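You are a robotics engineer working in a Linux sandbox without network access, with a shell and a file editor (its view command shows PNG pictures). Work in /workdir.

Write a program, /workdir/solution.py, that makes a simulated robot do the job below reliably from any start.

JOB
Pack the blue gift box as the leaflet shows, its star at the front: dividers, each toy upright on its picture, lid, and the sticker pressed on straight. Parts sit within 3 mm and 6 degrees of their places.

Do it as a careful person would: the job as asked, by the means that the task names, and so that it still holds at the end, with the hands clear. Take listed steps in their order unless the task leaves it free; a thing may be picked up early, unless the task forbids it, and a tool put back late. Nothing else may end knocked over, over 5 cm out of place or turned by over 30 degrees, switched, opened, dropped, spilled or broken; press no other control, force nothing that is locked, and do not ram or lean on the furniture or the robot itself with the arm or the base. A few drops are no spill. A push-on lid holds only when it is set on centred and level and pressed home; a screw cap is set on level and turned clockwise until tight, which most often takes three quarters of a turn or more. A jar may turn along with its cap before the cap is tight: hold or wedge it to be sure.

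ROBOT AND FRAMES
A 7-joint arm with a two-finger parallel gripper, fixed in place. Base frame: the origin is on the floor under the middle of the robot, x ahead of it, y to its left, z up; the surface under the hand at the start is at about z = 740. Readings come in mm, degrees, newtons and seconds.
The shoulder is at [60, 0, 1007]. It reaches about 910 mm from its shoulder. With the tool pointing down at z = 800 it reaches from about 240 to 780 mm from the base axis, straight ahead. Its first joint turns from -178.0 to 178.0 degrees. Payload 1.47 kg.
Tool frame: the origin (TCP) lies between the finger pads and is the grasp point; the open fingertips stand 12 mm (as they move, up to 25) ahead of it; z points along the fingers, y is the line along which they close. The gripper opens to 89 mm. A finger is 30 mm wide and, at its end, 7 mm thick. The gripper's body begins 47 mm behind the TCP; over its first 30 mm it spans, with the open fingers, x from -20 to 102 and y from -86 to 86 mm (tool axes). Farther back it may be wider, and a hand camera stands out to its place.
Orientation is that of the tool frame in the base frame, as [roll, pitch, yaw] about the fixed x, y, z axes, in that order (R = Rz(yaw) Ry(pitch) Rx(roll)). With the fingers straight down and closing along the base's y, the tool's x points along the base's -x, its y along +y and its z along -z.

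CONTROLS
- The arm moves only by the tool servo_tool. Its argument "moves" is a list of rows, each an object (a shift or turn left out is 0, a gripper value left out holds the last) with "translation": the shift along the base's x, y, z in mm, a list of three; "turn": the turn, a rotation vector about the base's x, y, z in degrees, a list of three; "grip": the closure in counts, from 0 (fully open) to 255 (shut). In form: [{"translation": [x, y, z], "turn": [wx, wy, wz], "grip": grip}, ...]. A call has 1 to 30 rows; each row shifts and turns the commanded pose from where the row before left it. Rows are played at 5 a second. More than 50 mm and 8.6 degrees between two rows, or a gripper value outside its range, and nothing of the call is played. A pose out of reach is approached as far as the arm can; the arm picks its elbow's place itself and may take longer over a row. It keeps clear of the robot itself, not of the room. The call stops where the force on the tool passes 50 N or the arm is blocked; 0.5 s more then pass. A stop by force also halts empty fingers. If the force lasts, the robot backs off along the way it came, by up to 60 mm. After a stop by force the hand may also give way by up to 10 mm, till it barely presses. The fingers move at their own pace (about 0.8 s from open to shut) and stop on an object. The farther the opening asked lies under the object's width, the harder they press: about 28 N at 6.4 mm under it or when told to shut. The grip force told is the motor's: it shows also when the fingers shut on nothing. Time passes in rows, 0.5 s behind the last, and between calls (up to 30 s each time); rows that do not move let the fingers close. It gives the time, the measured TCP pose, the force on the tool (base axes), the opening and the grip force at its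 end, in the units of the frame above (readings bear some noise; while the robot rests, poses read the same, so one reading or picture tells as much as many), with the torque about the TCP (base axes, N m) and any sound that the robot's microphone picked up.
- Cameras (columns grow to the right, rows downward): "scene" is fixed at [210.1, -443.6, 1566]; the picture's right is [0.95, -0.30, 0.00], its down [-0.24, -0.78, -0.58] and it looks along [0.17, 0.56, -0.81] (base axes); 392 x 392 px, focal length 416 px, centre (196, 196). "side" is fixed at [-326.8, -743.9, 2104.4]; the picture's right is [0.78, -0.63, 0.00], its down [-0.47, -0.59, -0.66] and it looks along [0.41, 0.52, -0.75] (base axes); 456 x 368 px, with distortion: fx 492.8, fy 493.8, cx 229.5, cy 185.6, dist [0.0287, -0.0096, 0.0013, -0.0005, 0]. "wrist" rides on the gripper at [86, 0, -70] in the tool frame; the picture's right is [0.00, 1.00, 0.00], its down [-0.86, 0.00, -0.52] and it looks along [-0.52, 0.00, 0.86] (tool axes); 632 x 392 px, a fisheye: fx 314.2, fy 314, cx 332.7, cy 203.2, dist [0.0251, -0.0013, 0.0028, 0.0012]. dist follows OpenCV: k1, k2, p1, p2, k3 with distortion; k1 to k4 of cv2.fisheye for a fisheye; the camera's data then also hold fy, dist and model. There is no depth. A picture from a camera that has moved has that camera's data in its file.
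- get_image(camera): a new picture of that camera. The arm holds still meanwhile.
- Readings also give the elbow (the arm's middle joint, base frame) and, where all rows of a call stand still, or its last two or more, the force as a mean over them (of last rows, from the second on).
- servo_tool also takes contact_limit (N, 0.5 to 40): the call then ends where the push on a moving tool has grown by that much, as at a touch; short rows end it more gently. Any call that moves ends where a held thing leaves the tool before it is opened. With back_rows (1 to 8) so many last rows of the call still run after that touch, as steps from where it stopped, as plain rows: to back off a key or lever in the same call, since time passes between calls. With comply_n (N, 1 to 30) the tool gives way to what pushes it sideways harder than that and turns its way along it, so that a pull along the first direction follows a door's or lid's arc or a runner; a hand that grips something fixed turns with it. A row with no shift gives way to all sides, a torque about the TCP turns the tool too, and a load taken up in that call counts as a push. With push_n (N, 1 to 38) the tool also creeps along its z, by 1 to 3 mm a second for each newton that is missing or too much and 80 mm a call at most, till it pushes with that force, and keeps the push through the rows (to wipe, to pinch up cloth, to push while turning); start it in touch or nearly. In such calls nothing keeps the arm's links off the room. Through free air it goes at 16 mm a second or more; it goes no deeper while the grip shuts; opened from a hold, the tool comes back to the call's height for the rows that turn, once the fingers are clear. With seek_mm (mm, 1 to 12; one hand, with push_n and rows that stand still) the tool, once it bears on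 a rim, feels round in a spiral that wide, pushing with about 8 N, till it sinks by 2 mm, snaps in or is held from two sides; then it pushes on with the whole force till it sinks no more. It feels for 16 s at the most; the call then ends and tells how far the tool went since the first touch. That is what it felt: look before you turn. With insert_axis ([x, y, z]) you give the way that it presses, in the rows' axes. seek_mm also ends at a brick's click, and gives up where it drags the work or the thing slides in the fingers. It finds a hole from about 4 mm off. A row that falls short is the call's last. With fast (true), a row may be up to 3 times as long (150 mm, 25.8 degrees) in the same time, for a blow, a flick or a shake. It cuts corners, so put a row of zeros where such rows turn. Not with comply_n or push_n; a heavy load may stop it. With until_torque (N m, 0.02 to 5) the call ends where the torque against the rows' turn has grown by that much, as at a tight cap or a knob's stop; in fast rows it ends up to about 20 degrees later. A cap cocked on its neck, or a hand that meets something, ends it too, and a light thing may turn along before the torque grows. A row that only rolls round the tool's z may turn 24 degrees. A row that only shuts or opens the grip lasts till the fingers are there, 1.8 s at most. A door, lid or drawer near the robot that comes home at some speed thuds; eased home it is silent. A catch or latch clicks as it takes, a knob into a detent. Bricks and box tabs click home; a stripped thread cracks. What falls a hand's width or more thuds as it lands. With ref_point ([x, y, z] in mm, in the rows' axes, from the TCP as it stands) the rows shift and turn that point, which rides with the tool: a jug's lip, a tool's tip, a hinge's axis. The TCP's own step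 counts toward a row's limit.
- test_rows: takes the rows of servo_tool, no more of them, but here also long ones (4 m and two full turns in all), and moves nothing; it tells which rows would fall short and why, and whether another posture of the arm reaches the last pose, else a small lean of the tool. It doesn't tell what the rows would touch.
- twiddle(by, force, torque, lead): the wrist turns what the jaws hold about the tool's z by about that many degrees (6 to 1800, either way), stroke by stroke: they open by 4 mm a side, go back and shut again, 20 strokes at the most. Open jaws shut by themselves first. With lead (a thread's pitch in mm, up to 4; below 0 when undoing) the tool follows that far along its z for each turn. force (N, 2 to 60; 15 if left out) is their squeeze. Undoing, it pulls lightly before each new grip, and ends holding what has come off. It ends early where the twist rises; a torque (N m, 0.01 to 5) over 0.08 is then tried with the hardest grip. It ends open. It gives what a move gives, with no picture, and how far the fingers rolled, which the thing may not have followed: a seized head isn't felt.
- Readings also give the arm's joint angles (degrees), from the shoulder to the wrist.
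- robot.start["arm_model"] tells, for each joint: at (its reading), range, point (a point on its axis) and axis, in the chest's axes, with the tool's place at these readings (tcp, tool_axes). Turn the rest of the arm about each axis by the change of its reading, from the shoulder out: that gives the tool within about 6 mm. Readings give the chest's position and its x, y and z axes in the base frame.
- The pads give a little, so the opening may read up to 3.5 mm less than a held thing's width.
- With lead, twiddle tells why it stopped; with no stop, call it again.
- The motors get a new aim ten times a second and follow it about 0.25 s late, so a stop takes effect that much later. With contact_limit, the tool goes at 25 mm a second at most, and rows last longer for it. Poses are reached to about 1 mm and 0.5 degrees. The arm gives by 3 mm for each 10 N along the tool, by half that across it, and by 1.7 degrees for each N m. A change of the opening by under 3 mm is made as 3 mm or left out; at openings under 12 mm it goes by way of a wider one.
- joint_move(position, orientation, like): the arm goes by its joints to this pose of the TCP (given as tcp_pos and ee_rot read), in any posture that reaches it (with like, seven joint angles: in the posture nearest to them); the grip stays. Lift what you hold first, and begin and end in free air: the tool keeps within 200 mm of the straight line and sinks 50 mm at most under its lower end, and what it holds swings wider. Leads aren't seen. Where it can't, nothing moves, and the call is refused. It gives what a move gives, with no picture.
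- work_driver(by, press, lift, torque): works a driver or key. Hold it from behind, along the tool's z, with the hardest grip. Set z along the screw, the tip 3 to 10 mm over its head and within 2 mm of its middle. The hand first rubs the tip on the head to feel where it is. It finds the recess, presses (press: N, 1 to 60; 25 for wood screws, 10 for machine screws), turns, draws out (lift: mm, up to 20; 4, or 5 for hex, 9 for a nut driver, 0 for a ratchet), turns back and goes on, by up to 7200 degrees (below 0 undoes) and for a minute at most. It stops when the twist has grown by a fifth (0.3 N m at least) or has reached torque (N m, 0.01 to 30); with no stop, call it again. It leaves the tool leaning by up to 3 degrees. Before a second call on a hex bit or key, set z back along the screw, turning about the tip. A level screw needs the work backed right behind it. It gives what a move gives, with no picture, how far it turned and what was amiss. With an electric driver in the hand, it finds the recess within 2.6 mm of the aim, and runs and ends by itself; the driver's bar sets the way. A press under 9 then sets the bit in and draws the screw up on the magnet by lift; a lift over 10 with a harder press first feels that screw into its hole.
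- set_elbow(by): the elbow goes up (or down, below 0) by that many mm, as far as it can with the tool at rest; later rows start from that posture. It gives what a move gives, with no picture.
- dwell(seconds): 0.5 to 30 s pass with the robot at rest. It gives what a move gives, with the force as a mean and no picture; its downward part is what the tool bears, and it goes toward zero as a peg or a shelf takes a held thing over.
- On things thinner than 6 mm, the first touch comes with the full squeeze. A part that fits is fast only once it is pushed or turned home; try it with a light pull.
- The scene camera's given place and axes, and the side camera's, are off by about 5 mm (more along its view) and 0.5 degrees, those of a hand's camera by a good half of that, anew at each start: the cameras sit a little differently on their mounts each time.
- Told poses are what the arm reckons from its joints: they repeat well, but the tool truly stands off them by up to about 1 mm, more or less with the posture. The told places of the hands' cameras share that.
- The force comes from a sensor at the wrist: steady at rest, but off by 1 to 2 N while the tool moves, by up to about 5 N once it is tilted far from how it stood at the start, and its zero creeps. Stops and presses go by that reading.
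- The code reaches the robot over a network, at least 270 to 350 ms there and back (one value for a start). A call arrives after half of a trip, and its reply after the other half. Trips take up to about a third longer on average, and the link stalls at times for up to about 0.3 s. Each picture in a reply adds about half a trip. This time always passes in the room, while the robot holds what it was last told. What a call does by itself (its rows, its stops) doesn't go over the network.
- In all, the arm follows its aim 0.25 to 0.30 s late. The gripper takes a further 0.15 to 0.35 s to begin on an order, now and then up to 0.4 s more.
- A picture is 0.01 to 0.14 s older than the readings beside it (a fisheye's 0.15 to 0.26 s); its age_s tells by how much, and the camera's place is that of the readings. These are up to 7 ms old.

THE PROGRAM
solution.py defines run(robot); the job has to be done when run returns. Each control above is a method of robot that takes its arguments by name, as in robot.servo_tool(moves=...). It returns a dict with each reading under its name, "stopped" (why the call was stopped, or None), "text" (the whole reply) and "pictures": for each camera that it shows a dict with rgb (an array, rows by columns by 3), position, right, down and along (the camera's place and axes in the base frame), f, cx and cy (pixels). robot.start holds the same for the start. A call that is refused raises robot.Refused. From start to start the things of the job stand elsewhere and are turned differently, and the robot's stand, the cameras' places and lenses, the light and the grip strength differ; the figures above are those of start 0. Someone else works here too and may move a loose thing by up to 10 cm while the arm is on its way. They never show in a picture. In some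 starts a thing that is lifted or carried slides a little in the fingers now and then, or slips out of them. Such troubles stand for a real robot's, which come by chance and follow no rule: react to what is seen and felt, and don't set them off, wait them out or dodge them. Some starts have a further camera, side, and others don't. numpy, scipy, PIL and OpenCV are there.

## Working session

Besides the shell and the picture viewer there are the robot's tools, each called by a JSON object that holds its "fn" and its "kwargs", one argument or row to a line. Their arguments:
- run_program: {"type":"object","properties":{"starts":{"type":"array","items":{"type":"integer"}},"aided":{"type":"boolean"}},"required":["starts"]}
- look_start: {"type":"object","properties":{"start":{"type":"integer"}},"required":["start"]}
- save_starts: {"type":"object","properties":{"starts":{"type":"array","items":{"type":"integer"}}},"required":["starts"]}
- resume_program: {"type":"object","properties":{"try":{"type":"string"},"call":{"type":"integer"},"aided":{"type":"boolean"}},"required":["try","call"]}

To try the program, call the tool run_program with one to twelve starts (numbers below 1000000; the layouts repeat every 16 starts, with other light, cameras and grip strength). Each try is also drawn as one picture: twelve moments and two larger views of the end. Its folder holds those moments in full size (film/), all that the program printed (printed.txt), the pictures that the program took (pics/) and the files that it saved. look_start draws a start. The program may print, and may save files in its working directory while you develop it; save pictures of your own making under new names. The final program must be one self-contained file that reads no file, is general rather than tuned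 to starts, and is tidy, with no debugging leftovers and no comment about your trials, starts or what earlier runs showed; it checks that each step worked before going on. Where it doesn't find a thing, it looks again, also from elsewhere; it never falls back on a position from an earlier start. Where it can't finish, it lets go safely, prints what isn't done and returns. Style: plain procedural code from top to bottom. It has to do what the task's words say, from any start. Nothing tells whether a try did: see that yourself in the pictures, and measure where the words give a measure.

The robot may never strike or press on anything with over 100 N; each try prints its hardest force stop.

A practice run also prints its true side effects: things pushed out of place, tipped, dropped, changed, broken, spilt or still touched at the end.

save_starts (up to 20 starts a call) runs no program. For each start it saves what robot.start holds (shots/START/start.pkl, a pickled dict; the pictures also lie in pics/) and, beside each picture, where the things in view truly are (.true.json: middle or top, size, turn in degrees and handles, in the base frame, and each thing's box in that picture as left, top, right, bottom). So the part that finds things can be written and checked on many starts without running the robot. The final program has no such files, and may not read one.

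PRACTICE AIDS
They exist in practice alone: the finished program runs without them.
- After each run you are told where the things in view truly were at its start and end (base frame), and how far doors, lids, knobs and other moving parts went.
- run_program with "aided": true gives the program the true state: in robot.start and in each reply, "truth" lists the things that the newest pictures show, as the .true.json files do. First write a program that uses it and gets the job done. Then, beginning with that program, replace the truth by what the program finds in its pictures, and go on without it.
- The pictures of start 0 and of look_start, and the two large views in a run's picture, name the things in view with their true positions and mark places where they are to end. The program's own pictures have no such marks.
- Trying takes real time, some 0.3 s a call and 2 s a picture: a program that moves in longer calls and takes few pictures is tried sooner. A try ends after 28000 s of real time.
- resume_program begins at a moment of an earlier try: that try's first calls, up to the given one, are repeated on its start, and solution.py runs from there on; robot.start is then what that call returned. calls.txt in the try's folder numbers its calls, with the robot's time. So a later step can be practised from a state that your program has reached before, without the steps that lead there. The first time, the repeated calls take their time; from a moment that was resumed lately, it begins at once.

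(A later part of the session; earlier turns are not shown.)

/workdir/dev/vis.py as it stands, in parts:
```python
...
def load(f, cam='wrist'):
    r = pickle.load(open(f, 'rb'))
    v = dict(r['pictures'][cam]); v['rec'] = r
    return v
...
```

```bash
cd /workdir; cat src/e_steps.py; cat dev/dbg.py; cat dev/lib.py; cat dev/lg.sh
```

```text
# ---------------------------------------------------------------- finding things

def survey(robot, radius, side):
    """Pictures all round the front of the robot, looking along the arc to one side."""
    grip(robot, 89)
    angles = sorted(range(-40, 111, 30), reverse=bool(bearing(ARM['pose'][0]) > 35))
    return [look_from(robot, (polar(angle, radius, 315), pointing(angle + 90 * side, -10))) for angle in angles]


def overhead(place, height, offset, pitch=-30):
    """A tool pose that has the camera at a height above a place; offset is its yaw against the bearing."""
    axes = pointing(bearing(place) + offset, pitch)
    gaze = axes @ [-0.517, 0, 0.856]
    return np.append(place[:2], W['table'] + 30) + gaze * (height - 30) / gaze[2] - axes @ CAMERA, axes


def footprints(kind):
    """The ground that the large things cover, where kind is not to be sought."""
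    halves = {'box': (88, 79), 'lid': (92, 83), 'sticker': (20, 20)}
    return [(pose, halves[name]) for name, pose in W['seen'].items() if name in halves and name != kind]


def guesses(robot, kind):
    """Places to try for a thing: where it was last seen, then what more and more pictures show."""
    def likely(views):
        return [pose for pose, _ in seek(views, kind, footprints(kind))]

    last = W['seen'].get(kind)
    yield from [last] if last else likely(W['survey'])[:2 if kind in DIVIDERS else 1]
    grip(robot, 89)
    near = last[0] if last else ARM['pose'][0]
    yield from likely([look_from(robot, overhead(near, 330, offset, -25)) for offset in (100, -100)])[:1]
    for radius, side in ((430, -1), (560, 1)):
        W['survey'] = survey(robot, radius, side)
        yield from likely(W['survey'])[:2]


def locate(robot, kind, stand, opening):
    """Finds a thing and ends with the hand at stand(pose) above it. Gives its pose as it is seen from there."""
    for pose in guesses(robot, kind):
        grip(robot, opening)
        for _ in range(3):
            guess = pose
            view = look_from(robot, stand(guess))
            pose = refit([view], kind, guess, STANDING, 16)
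            if pose is None:
                break
            if apart(pose, guess)[0] < 10 and (kind in TOYS or apart(pose, guess)[1] < 4):
                return pose
    raise Trouble(f'the {kind} was not found')


def study_box(robot):
    """Measures the box from all sides, and with it the camera's mount and the table's height."""
    for box in guesses(robot, 'box'):
        views = [look_from(robot, overhead(box[0], *stand)) for stand in
                 ((260, -60, 0), (230, -90, -30), (260, -180, 0), (340, -180, 0), (330, -270, -30), (260, -300, 0))]
        mount = W['mount']
        box, agreement, _ = fit_edges(views, box_edges, box, (15, 15, 5, 0, 0, 5, 4, 4, 4, 0.5, 0.5, 0.5), 16)
        if agreement > 0.75:
            W['table'] = box[0][2]
            W['seen']['box'], W['cells'] = read_floor(views + W['survey'], box)
            return
        W['mount'] = mount
    raise Trouble('the box was not found')


def box_stand(box):
    return overhead(box[0], 250, -180, 0)


def find_box_again(robot):
    """Finds the box after it has moved. It keeps the front that is nearest to the last one."""
    last = W['seen']['box']
    box = locate(robot, 'box', box_stand, 89)
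    W['seen']['box'] = box[0], box[1] @ about_z(180 * (box[1][:, 0] @ last[1][:, 0] < 0))


# ---------------------------------------------------------------- taking and placing

def take(robot, kind, pose, grasp, narrowest):
    """Grips a thing from above and lifts it. Gives its pose in the tool's frame, or None where it isn't held."""
    widest = ARM['width'] - 4
    move(robot, raised(grasp, 28))
    if move(robot, grasp, 6, contact_limit=8):
        grip(robot, 0)
        held = compose(inverse(ARM['pose']), pose)
        if narrowest < ARM['width'] < widest:
            W['source'] = ARM['pose']
            look(robot)
            lift(robot, 30, 8)
            lift(robot, 45, 20)
            if ARM['width'] > narrowest:
                along = unit(held[1][:, 0] * [1, 0, 1])
                across = np.array([0, np.sign(held[1][1, 1]), 0])
                return held[0] * [1, 0, 1], np.array([along, across, np.cross(along, across)]).T
        grip(robot, widest + 4)
    move(robot, reachable(raised(grasp, 75)))
    return None


def held_pose(view, kind, held):
    """The pose in the tool's frame of the thing in the fingers, or None where the view doesn't show it."""
    spread = {'lid': (6, 2, 6, 4, 4, 3)}.get(kind, (6, 1, 0, 0, 0, 0) if kind in DIVIDERS else (5, 1, 5, 0, 12, 0))
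    pose = refit([view], kind, compose(view['tool'], held), spread, 24)
    return pose and compose(inverse(view['tool']), pose)


def put_back(robot):
    """Sets what is in the fingers down where it was taken."""
    if W.get('source') and ARM['width'] > 1:
        travel(robot, raised(W['source'], 75))
        move(robot, raised(W['source'], 28))
        move(robot, raised(W['source'], -3), 4, contact_limit=5)
    let_go(robot, 10)


def let_go(robot, wider):
    grip(robot, ARM['width'] + wider)
    W['source'] = None
    lift(robot, 28, 10)
    lift(robot, 50)


def lower_into_box(robot, kind, held, place, hover, mouth):
    """Carries the held thing to its place in the box's frame and lowers it until it bears. True where it is down.

    hover and mouth are the heights above the place at which it is looked at and at which it is lined up.
    """
    def goal():
        return compose(compose(W['seen']['box'], place), inverse(held))

    for miss in ((0, 0), (0, 0), (1, 0.6), (-1, -0.6), (1, -0.6), (-1, 0.6)):
        before = goal()
        view = look_from(robot, raised(before, hover))
        if ARM['width'] < 1:
            return False
        if kind not in TOYS:
            held = held_pose(view, kind, held) or held
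        if kind != 'lid':
            box = refit([view], 'box', W['seen']['box'], STANDING, 16)
            if box is None:
                return False
            W['seen']['box'] = box
        if apart(goal(), before)[0] > 12:
            continue
        aim = goal()[0] + compose(W['seen']['box'], place)[1] @ [*miss, 0], goal()[1]
        move(robot, raised(aim, mouth + 8))
        if move(robot, raised(aim, mouth), 4, contact_limit=5):
            if mouth < 30 or lift(robot, 8 - mouth, 4, contact_limit=5):
                lift(robot, aim[0][2] - 5 - ARM['pose'][0][2], 1.5, contact_limit=5)
            if ARM['pose'][0][2] < aim[0][2] + (7 if kind != 'lid' else 12):
                return ARM['width'] > 1
        lift(robot, aim[0][2] + mouth + 8 - ARM['pose'][0][2], 10)
    return False


def press(robot, place, yaw, force):
    """Presses on a place with the shut fingertips. Gives how far above it they stopped."""
    pose = place + tip_reach(0) * UP, pointing(yaw)
    move(robot, raised(pose, 6))
    move(robot, raised(pose, -3 - force * 0.35), 1.5, contact_limit=force)
    height = ARM['pose'][0][2] - pose[0][2]
    lift(robot, 10)
    return height


# ---------------------------------------------------------------- dividers

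def divider_grasp(pose):
    axes = pointing(easy_yaw(pose[0], heading(pose[1][:, 0])), -12)
    return pose[0] - 13 * UP - tip_reach(3) * axes[:, 2], axes


def fit_divider(robot, kind, x, y, yaw):
    for _ in range(4):
        pose = locate(robot, kind, lambda guess: raised(divider_grasp(guess), 90), 20)
        grasp = divider_grasp(pose)
        held = take(robot, kind, (pose[0], about_z(heading(grasp[1][:, 1]) - 90)), grasp, 1.5)
        if held is None:
            continue
        box = W['seen']['box']
        front = heading(box[1][:, 0])
        place = np.array([x, y, 40.0]), about_z(easy_yaw(outward(box, (x, y, 0)), front + yaw) - front)
        if not lower_into_box(robot, kind, held, place, 92, 62):
            put_back(robot)
            find_box_again(robot)
            continue
        let_go(robot, 10)
        return
    raise Trouble(f'a {kind} would not go in')


# ---------------------------------------------------------------- toys

def grip_radius(kind):
    outline = np.array(TOYS[kind][0])
    return np.interp(np.arange(GRIP_HEIGHT.get(kind, 37.5), 52), *outline.T, right=0).max()


def obstacles(kind):
    """Points on the upper outlines of what stands about."""
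    ring = np.array([about_z(angle)[:, 0] * 15 for angle in range(0, 360, 20)]) + 24 * UP
    shapes = {'box': frame_marks(88, 79) + 62 * UP, 'lid': frame_marks(45, 10) + 44 * UP,
              'sticker': np.vstack([frame_marks(22, 28), frame_marks(56, 55) + [0, 52, 0]])}
    return np.vstack([outward(pose, shapes.get(name, ring)) for name, pose in W['seen'].items() if name != kind])


def clearance(tool, opening, points):
    """How far the hand at a pose stays from the points."""
    x, y, z = inward(tool, points).T
    tip, half = tip_reach(opening), opening / 2
    parts = ((0, 15, half + 7, tip), (0, 16, half + 12, tip - 17), (0, 18, half + 28, tip - 38), (41, 61, 86, -47))
    return min(np.linalg.norm(np.maximum([abs(x - middle) - long, abs(y) - wide, z - front], 0), axis=0).min()
               for middle, long, wide, front in parts)


def toy_grasp(kind, pose, opening, favourite):
    """The grasp from above that keeps the hand clear of the neighbours, the toy in sight and the arm within reach."""
    around = obstacles(kind)
    tips = pose[0] + (GRIP_HEIGHT.get(kind, 37.5) - 26) * UP
    options = []
    for offset in range(30, 331, 15):
        for pitch in (0, -7, 7, -14, 14, -21, 21, -28):
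            axes = pointing(bearing(tips) + offset, pitch)
            grasp = tips - tip_reach(2 * grip_radius(kind)) * axes[:, 2], axes
            gaze = unit(outward(grasp, CAMERA) + 78 * UP - pose[0])
            sight = np.linalg.norm(np.cross(around - pose[0], gaze), axis=1).min()
            strain = max(205 - stretch(grasp), stretch(raised(grasp, 30)) - 638, 0)
            outreach = max(np.hypot(*(outward(grasp, CAMERA) - SHOULDER)[:2]) - 620, 0)
            options.append((max(12 - clearance(grasp, opening, around), 0) ** 2 + 2 * max(24 - sight, 0) + 3 * strain
                            + abs(pitch) + abs(offset - favourite) / 30 + outreach / 12, grasp))
    return min(options, key=lambda option: option[0])[1]


def pack_toy(robot, kind):
    x, y = W['cells'][kind]
    opening = 2 * grip_radius(kind) + 14
    for _ in range(4):
        pose = locate(robot, kind, lambda guess: raised(toy_grasp(kind, guess, opening, 180), 78), opening)
        W['seen'][kind] = pose
        grasp = toy_grasp(kind, pose, opening, (heading(ARM['pose'][1][:, 1]) - 90 - bearing(pose[0])) % 360)
        held = take(robot, kind, (pose[0], about_z(heading(grasp[1][:, 1]) - 90)), grasp, 6)
        if held is None:
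            continue
        box = W['seen']['box']
        front = heading(box[1][:, 0])
        across = 0 if 76 - abs(y) > 85 - abs(x) else 90
        place = np.array([x, y, 30.0]), about_z(easy_yaw(outward(box, (x, y, 0)), front + across) - front)
        if not lower_into_box(robot, kind, held, place, 85, 42):
            put_back(robot)
            find_box_again(robot)
            continue
        let_go(robot, 6)
        del W['seen'][kind]
        view = look(robot)
        return
    raise Trouble(f'the {kind} would not go in')


# ---------------------------------------------------------------- lid

def lid_grasp(pose):
    """The grasp across the bow's knot, leaning as far as the arm's reach needs."""
    yaw = easy_yaw(pose[0], heading(pose[1][:, 0]))
    for pitch in range(0, -36, -5):
        axes = pointing(yaw, pitch)
        grasp = outward(pose, (0, 0, 25.5 + 15 * np.sin(np.radians(-pitch)))) - tip_reach(19) * axes[:, 2], axes
        if stretch(raised(grasp, 30)) < 638:
            break
    return grasp


def close_lid(robot):
    for _ in range(3):
        find_box_again(robot)
        pose = locate(robot, 'lid', lambda guess: raised(lid_grasp(guess), 110), 36)
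        W['seen']['lid'] = pose
        grasp = lid_grasp(pose)
        held = take(robot, 'lid', (pose[0], about_z(heading(grasp[1][:, 1]) - 90)), grasp, 12)
        if held is None:
            continue
        box = W['seen']['box']
        front = heading(box[1][:, 0])
        place = 43 * UP, about_z(easy_yaw(box[0], front) - front)
        if not lower_into_box(robot, 'lid', held, place, 60, 23):
            put_back(robot)
            continue
        let_go(robot, 16)
        grip(robot, 0)
        print('press', press(robot, outward(box, (0, 0, 83)), easy_yaw(box[0], front), 15))
        lift(robot, 80)
        look(robot)
        return
    raise Trouble('the lid would not go on')


def run(robot):
    note(robot.start)
    W['survey'] = survey(robot, 430, -1)
    study_box(robot)
    for kind in ['lid', 'sticker', *TOYS]:
        for pose, _ in seek(W['survey'], kind, footprints(kind))[:1]:
            W['seen'][kind] = pose
    for kind, x, y, yaw in (('long divider', 0, 24.75, 0), ('long divider', 0, -24.75, 0),
                            ('short divider', 27.75, 0, 90), ('short divider', -27.75, 0, 90)):
        fit_divider(robot, kind, x, y, yaw)
    for kind in W['cells']:
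        pack_toy(robot, kind)
    close_lid(robot)


# ======== practice wrapper
import pickle, sys, time
np.set_printoptions(precision=1, suppress=True, linewidth=200)
_LOG = open('log.txt', 'w'); _N = {'pic': 0, 'call': 0, 'truth': [], 'last': None}
def _log(*a): print(*a, file=_LOG, flush=True)
def _p(pose): return None if pose is None else f"{pose[0]} {Rotation.from_matrix(pose[1]).as_euler('xyz', degrees=True)}"
def _chain():
    f = sys._getframe(2); o = []
    while f and f.f_code.co_name not in ('run', '_run'):
        if f.f_code.co_name[0] not in '<_': o.append(f.f_code.co_name)
        f = f.f_back
    return '<'.join(o[:3])
def _held():
    if not W.get('source') or not _N['truth']: return ''
    t = min(_N['truth'], key=lambda t: np.linalg.norm(t['centre'] - outward(ARM['pose'], (0, 0, 30))))
    return f"HELD {t['name']} {inward(ARM['pose'], t['centre'])} tilt {t['tilt']} w {ARM['width']}"
class _Spy:
    def __init__(s, r): s.r = r; s.start = r.start; s.Refused = r.Refused
    def __getattr__(s, n):
        def call(**k):
            _N['call'] += 1
            try: r = getattr(s.r, n)(**k)
            except s.r.Refused as e:
                _N['call'] -= 1; _log('  REFUSED', n, str(e)[:160], k if n == 'joint_move' else ''); raise
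            if n == 'get_image':
                name = f"p{_N['pic']:03d}"; _N['pic'] += 1; _N['truth'] = r.get('truth', [])
                pickle.dump(dict(r, p=ARM['pose'][0], R=ARM['pose'][1], width=ARM['width'], W={k: v for k, v in W.items() if k != 'survey'}, call=_N['call']), open(name + '.pkl', 'wb'))
                _log(f"#{_N['call']} {name}", _chain(), _held())
            else:
                snd = [l for l in r['text'].split('\n') if 'sound' in l or 'heard' in l]
                _log(f" #{_N['call']} {r['time_s']:.0f}s", _chain(), r['tcp_pos'], 'F', r['contact_force'], 'w', r['width'], 'q', [int(a) for a in r['joint angles']], *(['STOP', r['stopped'][:14]] if r['stopped'] else []), *snd)
                if snd or (r['stopped'] and 'contact_limit' not in k): print('!', _N['call'], _chain(), (r['stopped'] or '')[:80], *snd)
            return r
        return call
def _wrap(name, fmt):
    f = globals()[name]
    def g(*a, **k):
        r = f(*a, **k); _log('   ', name, fmt(r, *a)); return r
    globals()[name] = g
def _tr(kind, pose):
    t = [t for t in _N['truth'] if kind in t['name']]
    if not t or pose is None: return ''
    t = min(t, key=lambda t: np.linalg.norm(t['centre'] - pose[0])); return f"TRUE {t['centre']} {t['yaw']} tilt {t['tilt']}"
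_wrap('refit', lambda r, v, kind, pose, *a: f"{kind} {_p(r)} d {None if r is None else inward(pose, r[0])} q {_N.get('q', 0):.2f} {_tr(kind, r or pose)}")
_wrap('held_pose', lambda r, v, kind, held: f"{kind} {_p(held)} -> {_p(r)}")
_wrap('seek', lambda r, v, kind, *a: f"{kind} {[(p[0][:2].round().tolist(), round(float(q), 2)) for p, q in r[:3]]}")
_wrap('study_box', lambda r, *a: f"{W['mount']} {_p(W['seen']['box'])} {W['cells']}")
for _n in ('fit_edges', 'fit_toy'):
    def _g(*a, _f=globals()[_n], **k):
        r = _f(*a, **k); _N['q'] = r[1]; return r
    globals()[_n] = _g
_run = run
def run(robot):
    t = time.process_time()
    try: _run(_Spy(robot))
    except Trouble as e: print('TROUBLE', e)
    finally: print('cpu', round(time.process_time() - t), 'pics', _N['pic'])
import glob,pickle,time,sys
for f in ('a_head','b_vision','c_find'):
    try: exec(compile(open(f'/workdir/src/{f}.py').read(),f,'exec'))
    except FileNotFoundError: pass
np.set_printoptions(precision=2, suppress=True, linewidth=200)
RUNS=sorted(glob.glob('/workdir/runs/01[12]_start*'))
def things(d):
    T={}
    for f in [d+'/start.pkl']+sorted(glob.glob(d+'/sv*.pkl')+glob.glob(d+'/cal*.pkl')):
        for t in pickle.load(open(f,'rb'))['truth']: T[(t['name'],tuple(t['centre']))]=t
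    o={}
    for (n,c),t in T.items(): o.setdefault(n.replace('wooden ',''),[]).append(np.r_[c,t['yaw']])
    return o
def lv(f):
    r=pickle.load(open(f if f.endswith('pkl') else f+'.pkl','rb'))
    v=make_view(r['pictures']['wrist'],r['width']); v['raw']=r['pictures']['wrist']['rgb']; v['rec']=r
    return v
def save(f, im): cv2.imwrite('/workdir/v/' + f + '.png', np.ascontiguousarray(im[:, :, ::-1]) if im.ndim == 3 else im)
PAL=np.array([(190,160,110),(255,255,255),(40,40,40),(40,70,200),(250,220,0),(220,20,20),(20,170,40),(0,170,170),(130,40,170),(255,130,200),(255,130,0),(120,70,30),(150,150,150),(230,230,170)],float)
def paint(v): return np.clip(np.tensordot(v['class'],PAL[:len(v['class'])],(0,0)),0,255).astype(np.uint8)
def mont(O,nc,sc=1,name='t'):
    O=list(O)
    while len(O)%nc: O.append(O[0]*0)
    save(name,cv2.resize(np.vstack([np.hstack(O[i:i+nc]) for i in range(0,len(O),nc)]),None,fx=sc,fy=sc,interpolation=cv2.INTER_CUBIC if sc>1 else cv2.INTER_AREA))

def lw(n):
    f=n if n.startswith('/') else '/workdir/runs/'+n; f=f[:-4] if f.endswith('.pkl') else f
    W.update(pickle.load(open(f+'.pkl','rb')).get('W',{})); return lv(f)
def tru(v,kind,near=None):
    T=[t for t in v['rec']['truth'] if kind in t['name']]
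    return min(T,key=lambda t:np.linalg.norm(t['centre']-(v['tool'][0] if near is None else near))) if T else None
def piclog(run):
    import re
    return [(m.group(1),l) for l in open(f'/workdir/runs/{run}/log.txt') if (m:=re.match(r'#\d+ (p\d+)',l))]
def draw_toy(im,v,kind,pose,sc=1,off=(0,0),col=(0,255,0)):
    for r in toy_rings(kind)[0]: cv2.polylines(im,[np.int32(((project(v,outward(pose,r))-off+.5)*sc)*16)],True,col,1,cv2.LINE_AA,4)
#!/bin/bash
# lg.sh run from to : compact log
sed -n "${2:-1},${3:-9999}p" /workdir/runs/$1/log.txt | sed -E 's/ q \[[^]]*\]//; s/ +/ /g; s/\[ /[/g; s/ \]/]/g; s/STOP stopped in row/STOP/; s/lower_into_box/lib/g' | grep -v 'swing<\|move<travel' | cut -c1-${4:-170}
```

View /workdir/start0/pics/000_scene.png

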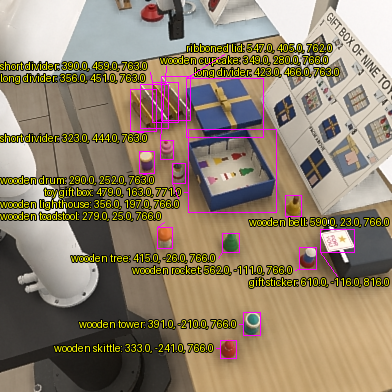

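```bash
cd /workdir; cat common_x.py; cat ex7.py; cat ex5.py; ls runs/017_start1 | head -30; python3 -c "
import pickle
r=pickle.load(open('runs/017_start1/p020.pkl','rb'))
for t in r['truth']: print(t)
"
```

```text
import numpy as np, pickle, cv2
from scipy.spatial.transform import Rotation as Rot
np.set_printoptions(precision=2, suppress=True, linewidth=200)
def Rz(a):
    return Rot.from_euler('z', a, degrees=True).as_matrix()
DOWN = np.diag([-1.0, 1.0, -1.0])
def ori(yaw, pitch=0.0):
    return Rz(yaw) @ Rot.from_euler('y', -pitch, degrees=True).as_matrix() @ DOWN
S = {}
def note(r, sync=False):
    S['r'] = r
    S['p'] = np.array(r['tcp_pos'], float)
    S['R'] = Rot.from_euler('xyz', r['ee_rot'], degrees=True).as_matrix()
    S['q'] = np.array(r['joint angles'], float)
    if sync or 'cp' not in S or r['stopped']:
        S['cp'] = S['p'].copy(); S['cR'] = S['R'].copy()
    return r
def wrap(a): return (a + 180) % 360 - 180
def azi(p): return np.degrees(np.arctan2(p[1], p[0] - 60))
def yaw_of(R): return np.degrees(np.arctan2(-R[0, 1], R[1, 1]))
def cnt(w): return int(np.clip(round(np.interp(w, [0, 6.1, 10.7, 22.1, 32.8, 44.1, 66.8, 88.8], [255, 240, 224, 192, 160, 128, 64, 0])), 0, 255))
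def go(robot, p, R=None, grip=None, step=45.0, **kw):
    p = np.array(p, float)
    R = S['cR'] if R is None else R
    d = p - S['cp']
    w = Rot.from_matrix(R @ S['cR'].T).as_rotvec(degrees=True)
    n = int(max(1, np.ceil(np.linalg.norm(d) / step), np.ceil(np.linalg.norm(w) / 8.0)))
    row = {'translation': (d / n).tolist(), 'turn': (w / n).tolist()}
    if grip is not None: row['grip'] = grip
    S['cp'] = p; S['cR'] = R
    while n > 0:
        k = min(n, 30)
        r = note(robot.servo_tool(moves=[row] * k, **kw))
        n -= k
        if r['stopped']: print('   stopped', r['stopped'][:90]); break
    return r
def grip(robot, g):
    return note(robot.servo_tool(moves=[{'grip': g}]))
def travel(robot, p, yaw, pitch=0.0, grip=None):
    y0 = yaw_of(S['R'])
    q7 = wrap(azi(p) - yaw - 180)
    guess = y0 + (azi(p) - azi(S['p'])) - (q7 - S['q'][6])
    y1 = guess + wrap(yaw - guess)
    n = int(np.ceil(abs(y1 - y0) / 120 + 1e-6))
    p0 = S['p'].copy()
    for k in range(1, n + 1):
        r = go(robot, p0 + (np.array(p) - p0) * k / n, ori(y0 + (y1 - y0) * k / n, pitch), grip)
    return r
def shot(robot, name, cam='wrist'):
    r = robot.get_image(camera=cam)
    r = dict(r); r['p'] = S['p']; r['R'] = S['R']; r['width'] = S['r']['width']
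    pickle.dump(r, open(name + '.pkl', 'wb'))
    return r
def campose(target, dist, yaw, elev):
    R = ori(yaw, elev - 31.1)
    along = R @ np.array([-0.517, 0, 0.856])
    c = np.array(target) - along * dist
    return c - R @ np.array([86, 0, -70.0]), elev - 31.1
def tr(r, name):
    return [(t['centre'], t['yaw'], t['tilt'], t['size'], t['foot_top_z']) for t in r['truth'] if t['name'] == name]
def show(tag, r=None):
    r = r or S['r']
    print(tag, r['time_s'], r['tcp_pos'], r['ee_rot'], 'F', r['contact_force'], 'T', r['wrist_torque'], 'w', r['width'], r['grasp_force'], 'q', [int(a) for a in r['joint angles']], [l for l in r['text'].split('\n') if 'sound' in l or 'heard' in l] or '')
def fk(M, q):
    R = np.eye(3); t = np.zeros(3); pts = []; axs = []
    for i in range(7):
        a = np.array(M['axis'][i]); a = a / np.linalg.norm(a); c = np.array(M['point'][i])
        pts.append(R @ c + t); axs.append(R @ a)
        Q = Rot.from_rotvec(a * (q[i] - M['at'][i]), degrees=True).as_matrix()
        t = R @ (c - Q @ c) + t; R = R @ Q
    ch = np.array([0, 0, 1007.1])
    return R @ M['tcp'] + t + ch, R @ np.array(M['tool_axes']).T, np.array(pts) + ch, np.array(axs)
def ik(M, p, R, q0, pull=None):
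    q = np.array(q0, float); pull = q.copy() if pull is None else pull
    lo, hi = np.array(M['range']).T
    for it in range(80):
        pp, RR, pts, axs = fk(M, q)
        e = np.r_[p - pp, 300 * Rot.from_matrix(R @ RR.T).as_rotvec()]
        J = np.c_[np.cross(axs, pp - pts), 300 * axs].T * np.pi / 180
        Ji = J.T @ np.linalg.inv(J @ J.T + .01 * np.eye(6))
        d = Ji @ e + (np.eye(7) - Ji @ J) @ (pull - q) * (.3 if it < 60 else 0)
        q = np.clip(q + d * min(1, 15 / (abs(d).max() + 1e-9)), lo + 3, hi - 3)
    return q, np.linalg.norm(e), pts
def pinch(heading, theta, side):
    z = Rz(heading) @ [np.sin(np.radians(theta)), 0, -np.cos(np.radians(theta))]
    x = Rz(heading) @ [0, side, 0]
    return np.array([x, np.cross(z, x), z]).T
def postures(M, P, R):
    out = []
    for q5 in (-150, -100, -50, 0, 50, 100, 150):
        for q6 in (-35, 45):
            q0 = np.array([azi(P), 10, 0, 130, q5, q6, 0], float)
            Rq = fk(M, q0)[1]; x = Rq.T @ R[:, 0]
            q0[6] = np.degrees(np.arctan2(x[1], x[0]))
            q, e, pts = ik(M, P, R, q0)
            if e > .5: continue
            pp, RR, pts, axs = fk(M, q)
            J = np.c_[np.cross(axs, pp - pts), 300 * axs].T
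            sv = np.linalg.svd(J)[1][-1]
            lo, hi = np.array(M['range']).T
            cost = max(0, q[3] - 145) + max(0, 70 - sv) + np.clip(30 - np.minimum(q - lo, hi - q), 0, None)[[0, 1, 2, 4, 5, 6]].sum() + max(0, 1240 - pts[3][2]) / 5 + abs(q[2]) / 10
            out.append((cost, q, sv))
    return sorted(out, key=lambda a: a[0])
def jump(robot, P, R, q):
    return note(robot.joint_move(position=list(map(float, P)), orientation=Rot.from_matrix(R).as_euler('xyz', degrees=True).tolist(), like=q.tolist()), True)
def run(robot):
    r = note(robot.start)
    T = {}
    def upd(r):
        for t in r.get('truth', []):
            T.setdefault(t['name'], {})[tuple(t['centre'])] = t
    upd(r)
    pickle.dump(dict(r), open('start.pkl', 'wb'))
    th = 42
    def polar(a, rad, z): return np.array([60 + rad * np.cos(np.radians(a)), rad * np.sin(np.radians(a)), z])
    def arc(p, yaw, pitch=0.0, grip=None):
        a0 = azi(S['p']); a1 = azi(p); n = int(abs(a1 - a0) / 45) + 1
        r0 = np.hypot(S['p'][0] - 60, S['p'][1]); r1 = np.hypot(p[0] - 60, p[1]); z0 = S['p'][2]
        for k in range(1, n + 1):
            a = a0 + (a1 - a0) * k / n
            travel(robot, polar(a, r0 + (r1 - r0) * k / n, z0 + (p[2] - z0) * k / n), yaw + a - a1, pitch, grip)
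        e = np.linalg.norm(S['p'] - p)
        if e > 3: print('SHORT', round(e), p, S['q'].round()); note(S['r'], True)
        if abs(S['q'][2]) > 20:
            q = S['q'].round(); note(robot.set_elbow(by=200), True); print('elbow', q[[0, 2, 6]], S['q'].round()[[0, 2, 6]], round(np.linalg.norm(S['p'] - p), 1))
    for k, a in enumerate([110, 80, 50, 20, -10, -40]):
        arc(polar(a, 430, 1050), a - 90, -10); upd(shot(robot, f'sv{k}'))
    def one(n): return list(T[n].values())[-1]
    b = one('toy gift box'); B = np.array(b['centre'], float); az = azi(B)
    for k, (dy, z, pit) in enumerate([(-60, 930, 0), (-180, 930, 0), (-300, 930, 0), (-270, 1000, -30), (-90, 900, -30), (-180, 1010, 0)]):
        R = ori(az + dy, pit); al = R @ [-.517, 0, .856]
        c = np.r_[B[:2], 790] - al * (z + 70 - 790) / -al[2] * (1 if pit else 0.0) + ([0, 0, z + 70 - 790] if not pit else np.zeros(3))
        if not pit: c = c - Rz(az + dy) @ [86, 0, 0]
        arc(c - R @ [86, 0, -70], az + dy, pit); upd(shot(robot, f'cal{k}'))
    h = 0 if az < 45 else 45
    arc(np.r_[B[:2], 1060] - Rz(h) @ [60, 0, 0], h + (-35 if wrap(h - az) < 0 else 35), 10); shot(robot, 'leaf')
    k = 0
    for n in ('long divider', 'short divider'):
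        for t in list(T[n].values())[:2]:
            p = np.r_[t['centre'][:2], 880]; y = t['yaw'] + (180 if abs(wrap(t['yaw'] - azi(p))) < 90 else 0)
            arc(p + [0, 0, 60], y, 0, cnt(20)); go(robot, p); shot(robot, f'div{k}'); k += 1
    t = one('ribboned lid'); p = np.r_[t['centre'][:2], 930]; y = t['yaw'] + (180 if abs(wrap(t['yaw'] - azi(p))) < 90 else 0)
    go(robot, np.r_[S['cp'][:2], 940])
    arc(p, y, -25 if np.hypot(p[0] - 60, p[1]) > 690 else 0, cnt(36)); shot(robot, 'lid'); print('lid q', S['q'].round())
    arc(np.r_[B[:2], 940], az - 180)
    for n in sorted((n for n in T if 'wooden' in n), key=lambda n: -azi(one(n)['centre'])):
        p = np.r_[one(n)['centre'][:2], 880]
        far = np.hypot(p[0] - 60, p[1]) > 560
        arc(p + [0, 0, 30 * far], azi(p) - (60 if far else [90, 180, 270][len(n) % 3]), 0, cnt(45)); shot(robot, n[7:])
    print('after toys q', S['q'].round())
    t = one('gift sticker'); c = np.array(t['centre'], float); c[2] = 815.5; h = t['yaw'] + 90
    side = 1 if wrap(h - azi(c)) < 0 else -1
    go(robot, np.r_[S['cp'][:2], 930])
    arc(c + [0, 0, 110] - Rz(h) @ [30, 0, 0], h - 90 * side, 0, cnt(32)); r = shot(robot, 'st0')
    c[:2] = tr(r, 'gift sticker')[0][0][:2]
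    R = pinch(h, th, side); u = Rz(h) @ [1, 0, 0]; up = np.array([0, 0, 1.])
    P = c - 13 * u + 3 * up - 25.3 * R[:, 2]
    t = np.radians(th); P0 = c + (-29.5 + 8 * np.tan(t) + 9 * np.cos(t)) * u + (-8 + 9 * np.sin(t)) * up - 25.3 * R[:, 2]
    grip(robot, cnt(18))
    go(robot, P0 - 22 * u + 40 * up, R); print('th', th, 'side', side, 'rel', round(wrap(h - azi(c))), 'r', round(np.hypot(c[0] - 60, c[1])), 'q', S['q'].round(), 'err', (S['p'] - S['cp']).round(1), np.degrees(Rot.from_matrix(R @ S['R'].T).magnitude()).round(1))
    go(robot, P0 - 22 * u, step=15, contact_limit=8); shot(robot, 'st1')
    go(robot, P0, step=5); shot(robot, 'st2'); print('q', S['q'].round(), 'err', (S['p'] - S['cp']).round(1))
    go(robot, P, step=2); shot(robot, 'st3')
    grip(robot, 255); shot(robot, 'st4'); show('shut')
    for k in range(4): go(robot, S['cp'] + 8 * up - 2 * u, step=3)
    go(robot, S['cp'] + 60 * up, step=10); r = shot(robot, 'st5'); print(tr(r, 'gift sticker'))
    go(robot, S['cp'] + 20 * up, ori(h - 90 * side)); print('upright q', S['q'].round())
    by = b['yaw']; R = pinch(by + 90, 10, side)
    arc(np.r_[B[:2], 950], by + 90 - 90 * side); go(robot, np.r_[B[:2], 870], R)
    print('lay q', S['q'].round(), 'err', (S['p'] - S['cp']).round(1), np.degrees(Rot.from_matrix(R @ S['R'].T).magnitude()).round(1), 'elbow', S['r']['elbow'])
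def run(robot):
    r = note(robot.start)
    M = r['arm_model']
    B = np.array([481, 165, 805.]); by = -89.2; RB = Rz(by)
    th = 10; h = by + 90
    R = pinch(h, th, 1); u = Rz(h) @ [1, 0, 0]; up = np.array([0, 0, 1.])
    far = B + RB @ [53, -19, 0]
    L = 41.3
    def tcp(du, dh): return far - du * u + dh * up - 24.4 * R[:, 2]
    def rep(n):
        r = shot(robot, n); t = tr(r, 'gift sticker')
        print(n, [((RB.T @ (np.array(a[0]) - B)).round(1), a[1:3], a[4]) for a in t], S['r']['contact_force'], S['r']['width'], S['q'].round(), [a[0] for a in tr(r, 'toy gift box')])
    s = np.linspace(0, 1, 50); t0 = np.radians(90 - th)
    go(robot, S['cp'], R)
    go(robot, tcp(L * np.cos(t0), 80), R); show('over')
    go(robot, tcp(L * np.cos(t0), L * np.sin(t0) + 2), step=10); rep('p1')
    for k, a in enumerate([65, 45, 20, 0]):
        ang = np.radians(a) + (t0 - np.radians(a)) * (1 - s) ** 2
        go(robot, tcp(L * np.cos(ang).mean(), L * np.sin(ang).mean()), step=2); rep(f'p{2 + k}')
    ang = t0 * (1 - s) ** 2; l = 7 / np.sin(ang).mean(); du = L - l + l * np.cos(ang).mean(); print(du)
    go(robot, tcp(du, 7), step=2); rep('p6')
    grip(robot, cnt(7)); rep('p7')
    go(robot, tcp(45, 5), step=2); rep('p8')
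    go(robot, tcp(55, 5), step=2); rep('p9')
    go(robot, tcp(70, 5), step=2); rep('p10')
    go(robot, tcp(75, 60), step=10); rep('p11')
    go(robot, [420, 0, 900], ori(-90))
    for p in ([300, -20, 850], [279, -40, 850], [263, -64, 850], [263, -64, 803], [240, -64, 803], [240, -64, 900], [400, -64, 900], [500, 100, 900]):
        go(robot, p); show(str(p))
calls.txt
film
film.png
log.txt
p000.pkl
p001.pkl
p002.pkl
p003.pkl
p004.pkl
p005.pkl
p006.pkl
p007.pkl
p008.pkl
p009.pkl
p010.pkl
p011.pkl
p012.pkl
p013.pkl
p014.pkl
p015.pkl
p016.pkl
p017.pkl
p018.pkl
p019.pkl
p020.pkl
p021.pkl
p022.pkl
p023.pkl
p024.pkl
p025.pkl
{'name': 'toy gift box', 'centre': [443.0, 188.0, 771.0], 'size': [176.0, 158.0, 62.0], 'yaw': -75.0, 'tilt': 0, 'foot_top_z': [740.0, 802.0]}
{'name': 'long divider', 'centre': [467.0, 194.0, 762.0], 'size': [169.0, 3.0, 36.0], 'yaw': -75.0, 'tilt': 0, 'foot_top_z': [744.0, 780.0]}
{'name': 'short divider', 'centre': [267.0, 419.0, 763.0], 'size': [151.0, 3.0, 36.0], 'yaw': -95.0, 'tilt': 0, 'foot_top_z': [745.0, 781.0]}
{'name': 'long divider', 'centre': [420.0, 181.0, 762.0], 'size': [169.0, 3.0, 36.0], 'yaw': -75.0, 'tilt': 0, 'foot_top_z': [744.0, 780.0]}
{'name': 'short divider', 'centre': [335.0, 414.0, 763.0], 'size': [151.0, 3.0, 36.0], 'yaw': -95.0, 'tilt': 0, 'foot_top_z': [745.0, 781.0]}
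{'name': 'wooden skittle', 'centre': [379.0, -6.0, 766.0], 'size': [30.0, 30.0, 53.0], 'yaw': 26.0, 'tilt': 0, 'foot_top_z': [740.0, 793.0]}
{'name': 'wooden tree', 'centre': [453.0, -229.0, 766.0], 'size': [36.0, 36.0, 53.0], 'yaw': 25.0, 'tilt': 0, 'foot_top_z': [740.0, 793.0]}
{'name': 'wooden rocket', 'centre': [211.0, 285.0, 766.0], 'size': [34.0, 34.0, 53.0], 'yaw': -143.0, 'tilt': 0, 'foot_top_z': [740.0, 793.0]}
{'name': 'wooden bell', 'centre': [296.0, 58.0, 766.0], 'size': [36.0, 36.0, 52.0], 'yaw': -89.0, 'tilt': 0, 'foot_top_z': [740.0, 792.0]}
{'name': 'wooden lighthouse', 'centre': [284.0, 258.0, 766.0], 'size': [32.0, 32.0, 53.0], 'yaw': 53.0, 'tilt': 0, 'foot_top_z': [740.0, 793.0]}
{'name': 'wooden toadstool', 'centre': [248.0, 174.0, 766.0], 'size': [32.0, 32.0, 52.0], 'yaw': 85.0, 'tilt': 0, 'foot_top_z': [740.0, 792.0]}
{'name': 'wooden drum', 'centre': [302.0, -101.0, 763.0], 'size': [32.0, 32.0, 46.0], 'yaw': -166.0, 'tilt': 0, 'foot_top_z': [740.0, 786.0]}
{'name': 'wooden cupcake', 'centre': [375.0, -146.0, 766.0], 'size': [35.0, 35.0, 52.0], 'yaw': 30.0, 'tilt': 0, 'foot_top_z': [740.0, 792.0]}
{'name': 'wooden tower', 'centre': [519.0, 23.0, 766.0], 'size': [31.0, 31.0, 53.0], 'yaw': -21.0, 'tilt': 0, 'foot_top_z': [740.0, 793.0]}
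{'name': 'ribboned lid', 'centre': [496.0, 420.0, 762.0], 'size': [184.0, 166.0, 45.0], 'yaw': -89.0, 'tilt': 0, 'foot_top_z': [740.0, 785.0]}
{'name': 'gift sticker', 'centre': [478.0, -115.0, 816.0], 'size': [44.0, 56.0, 0.0], 'yaw': -75.0, 'tilt': 0, 'foot_top_z': [815.0, 816.0]}
```

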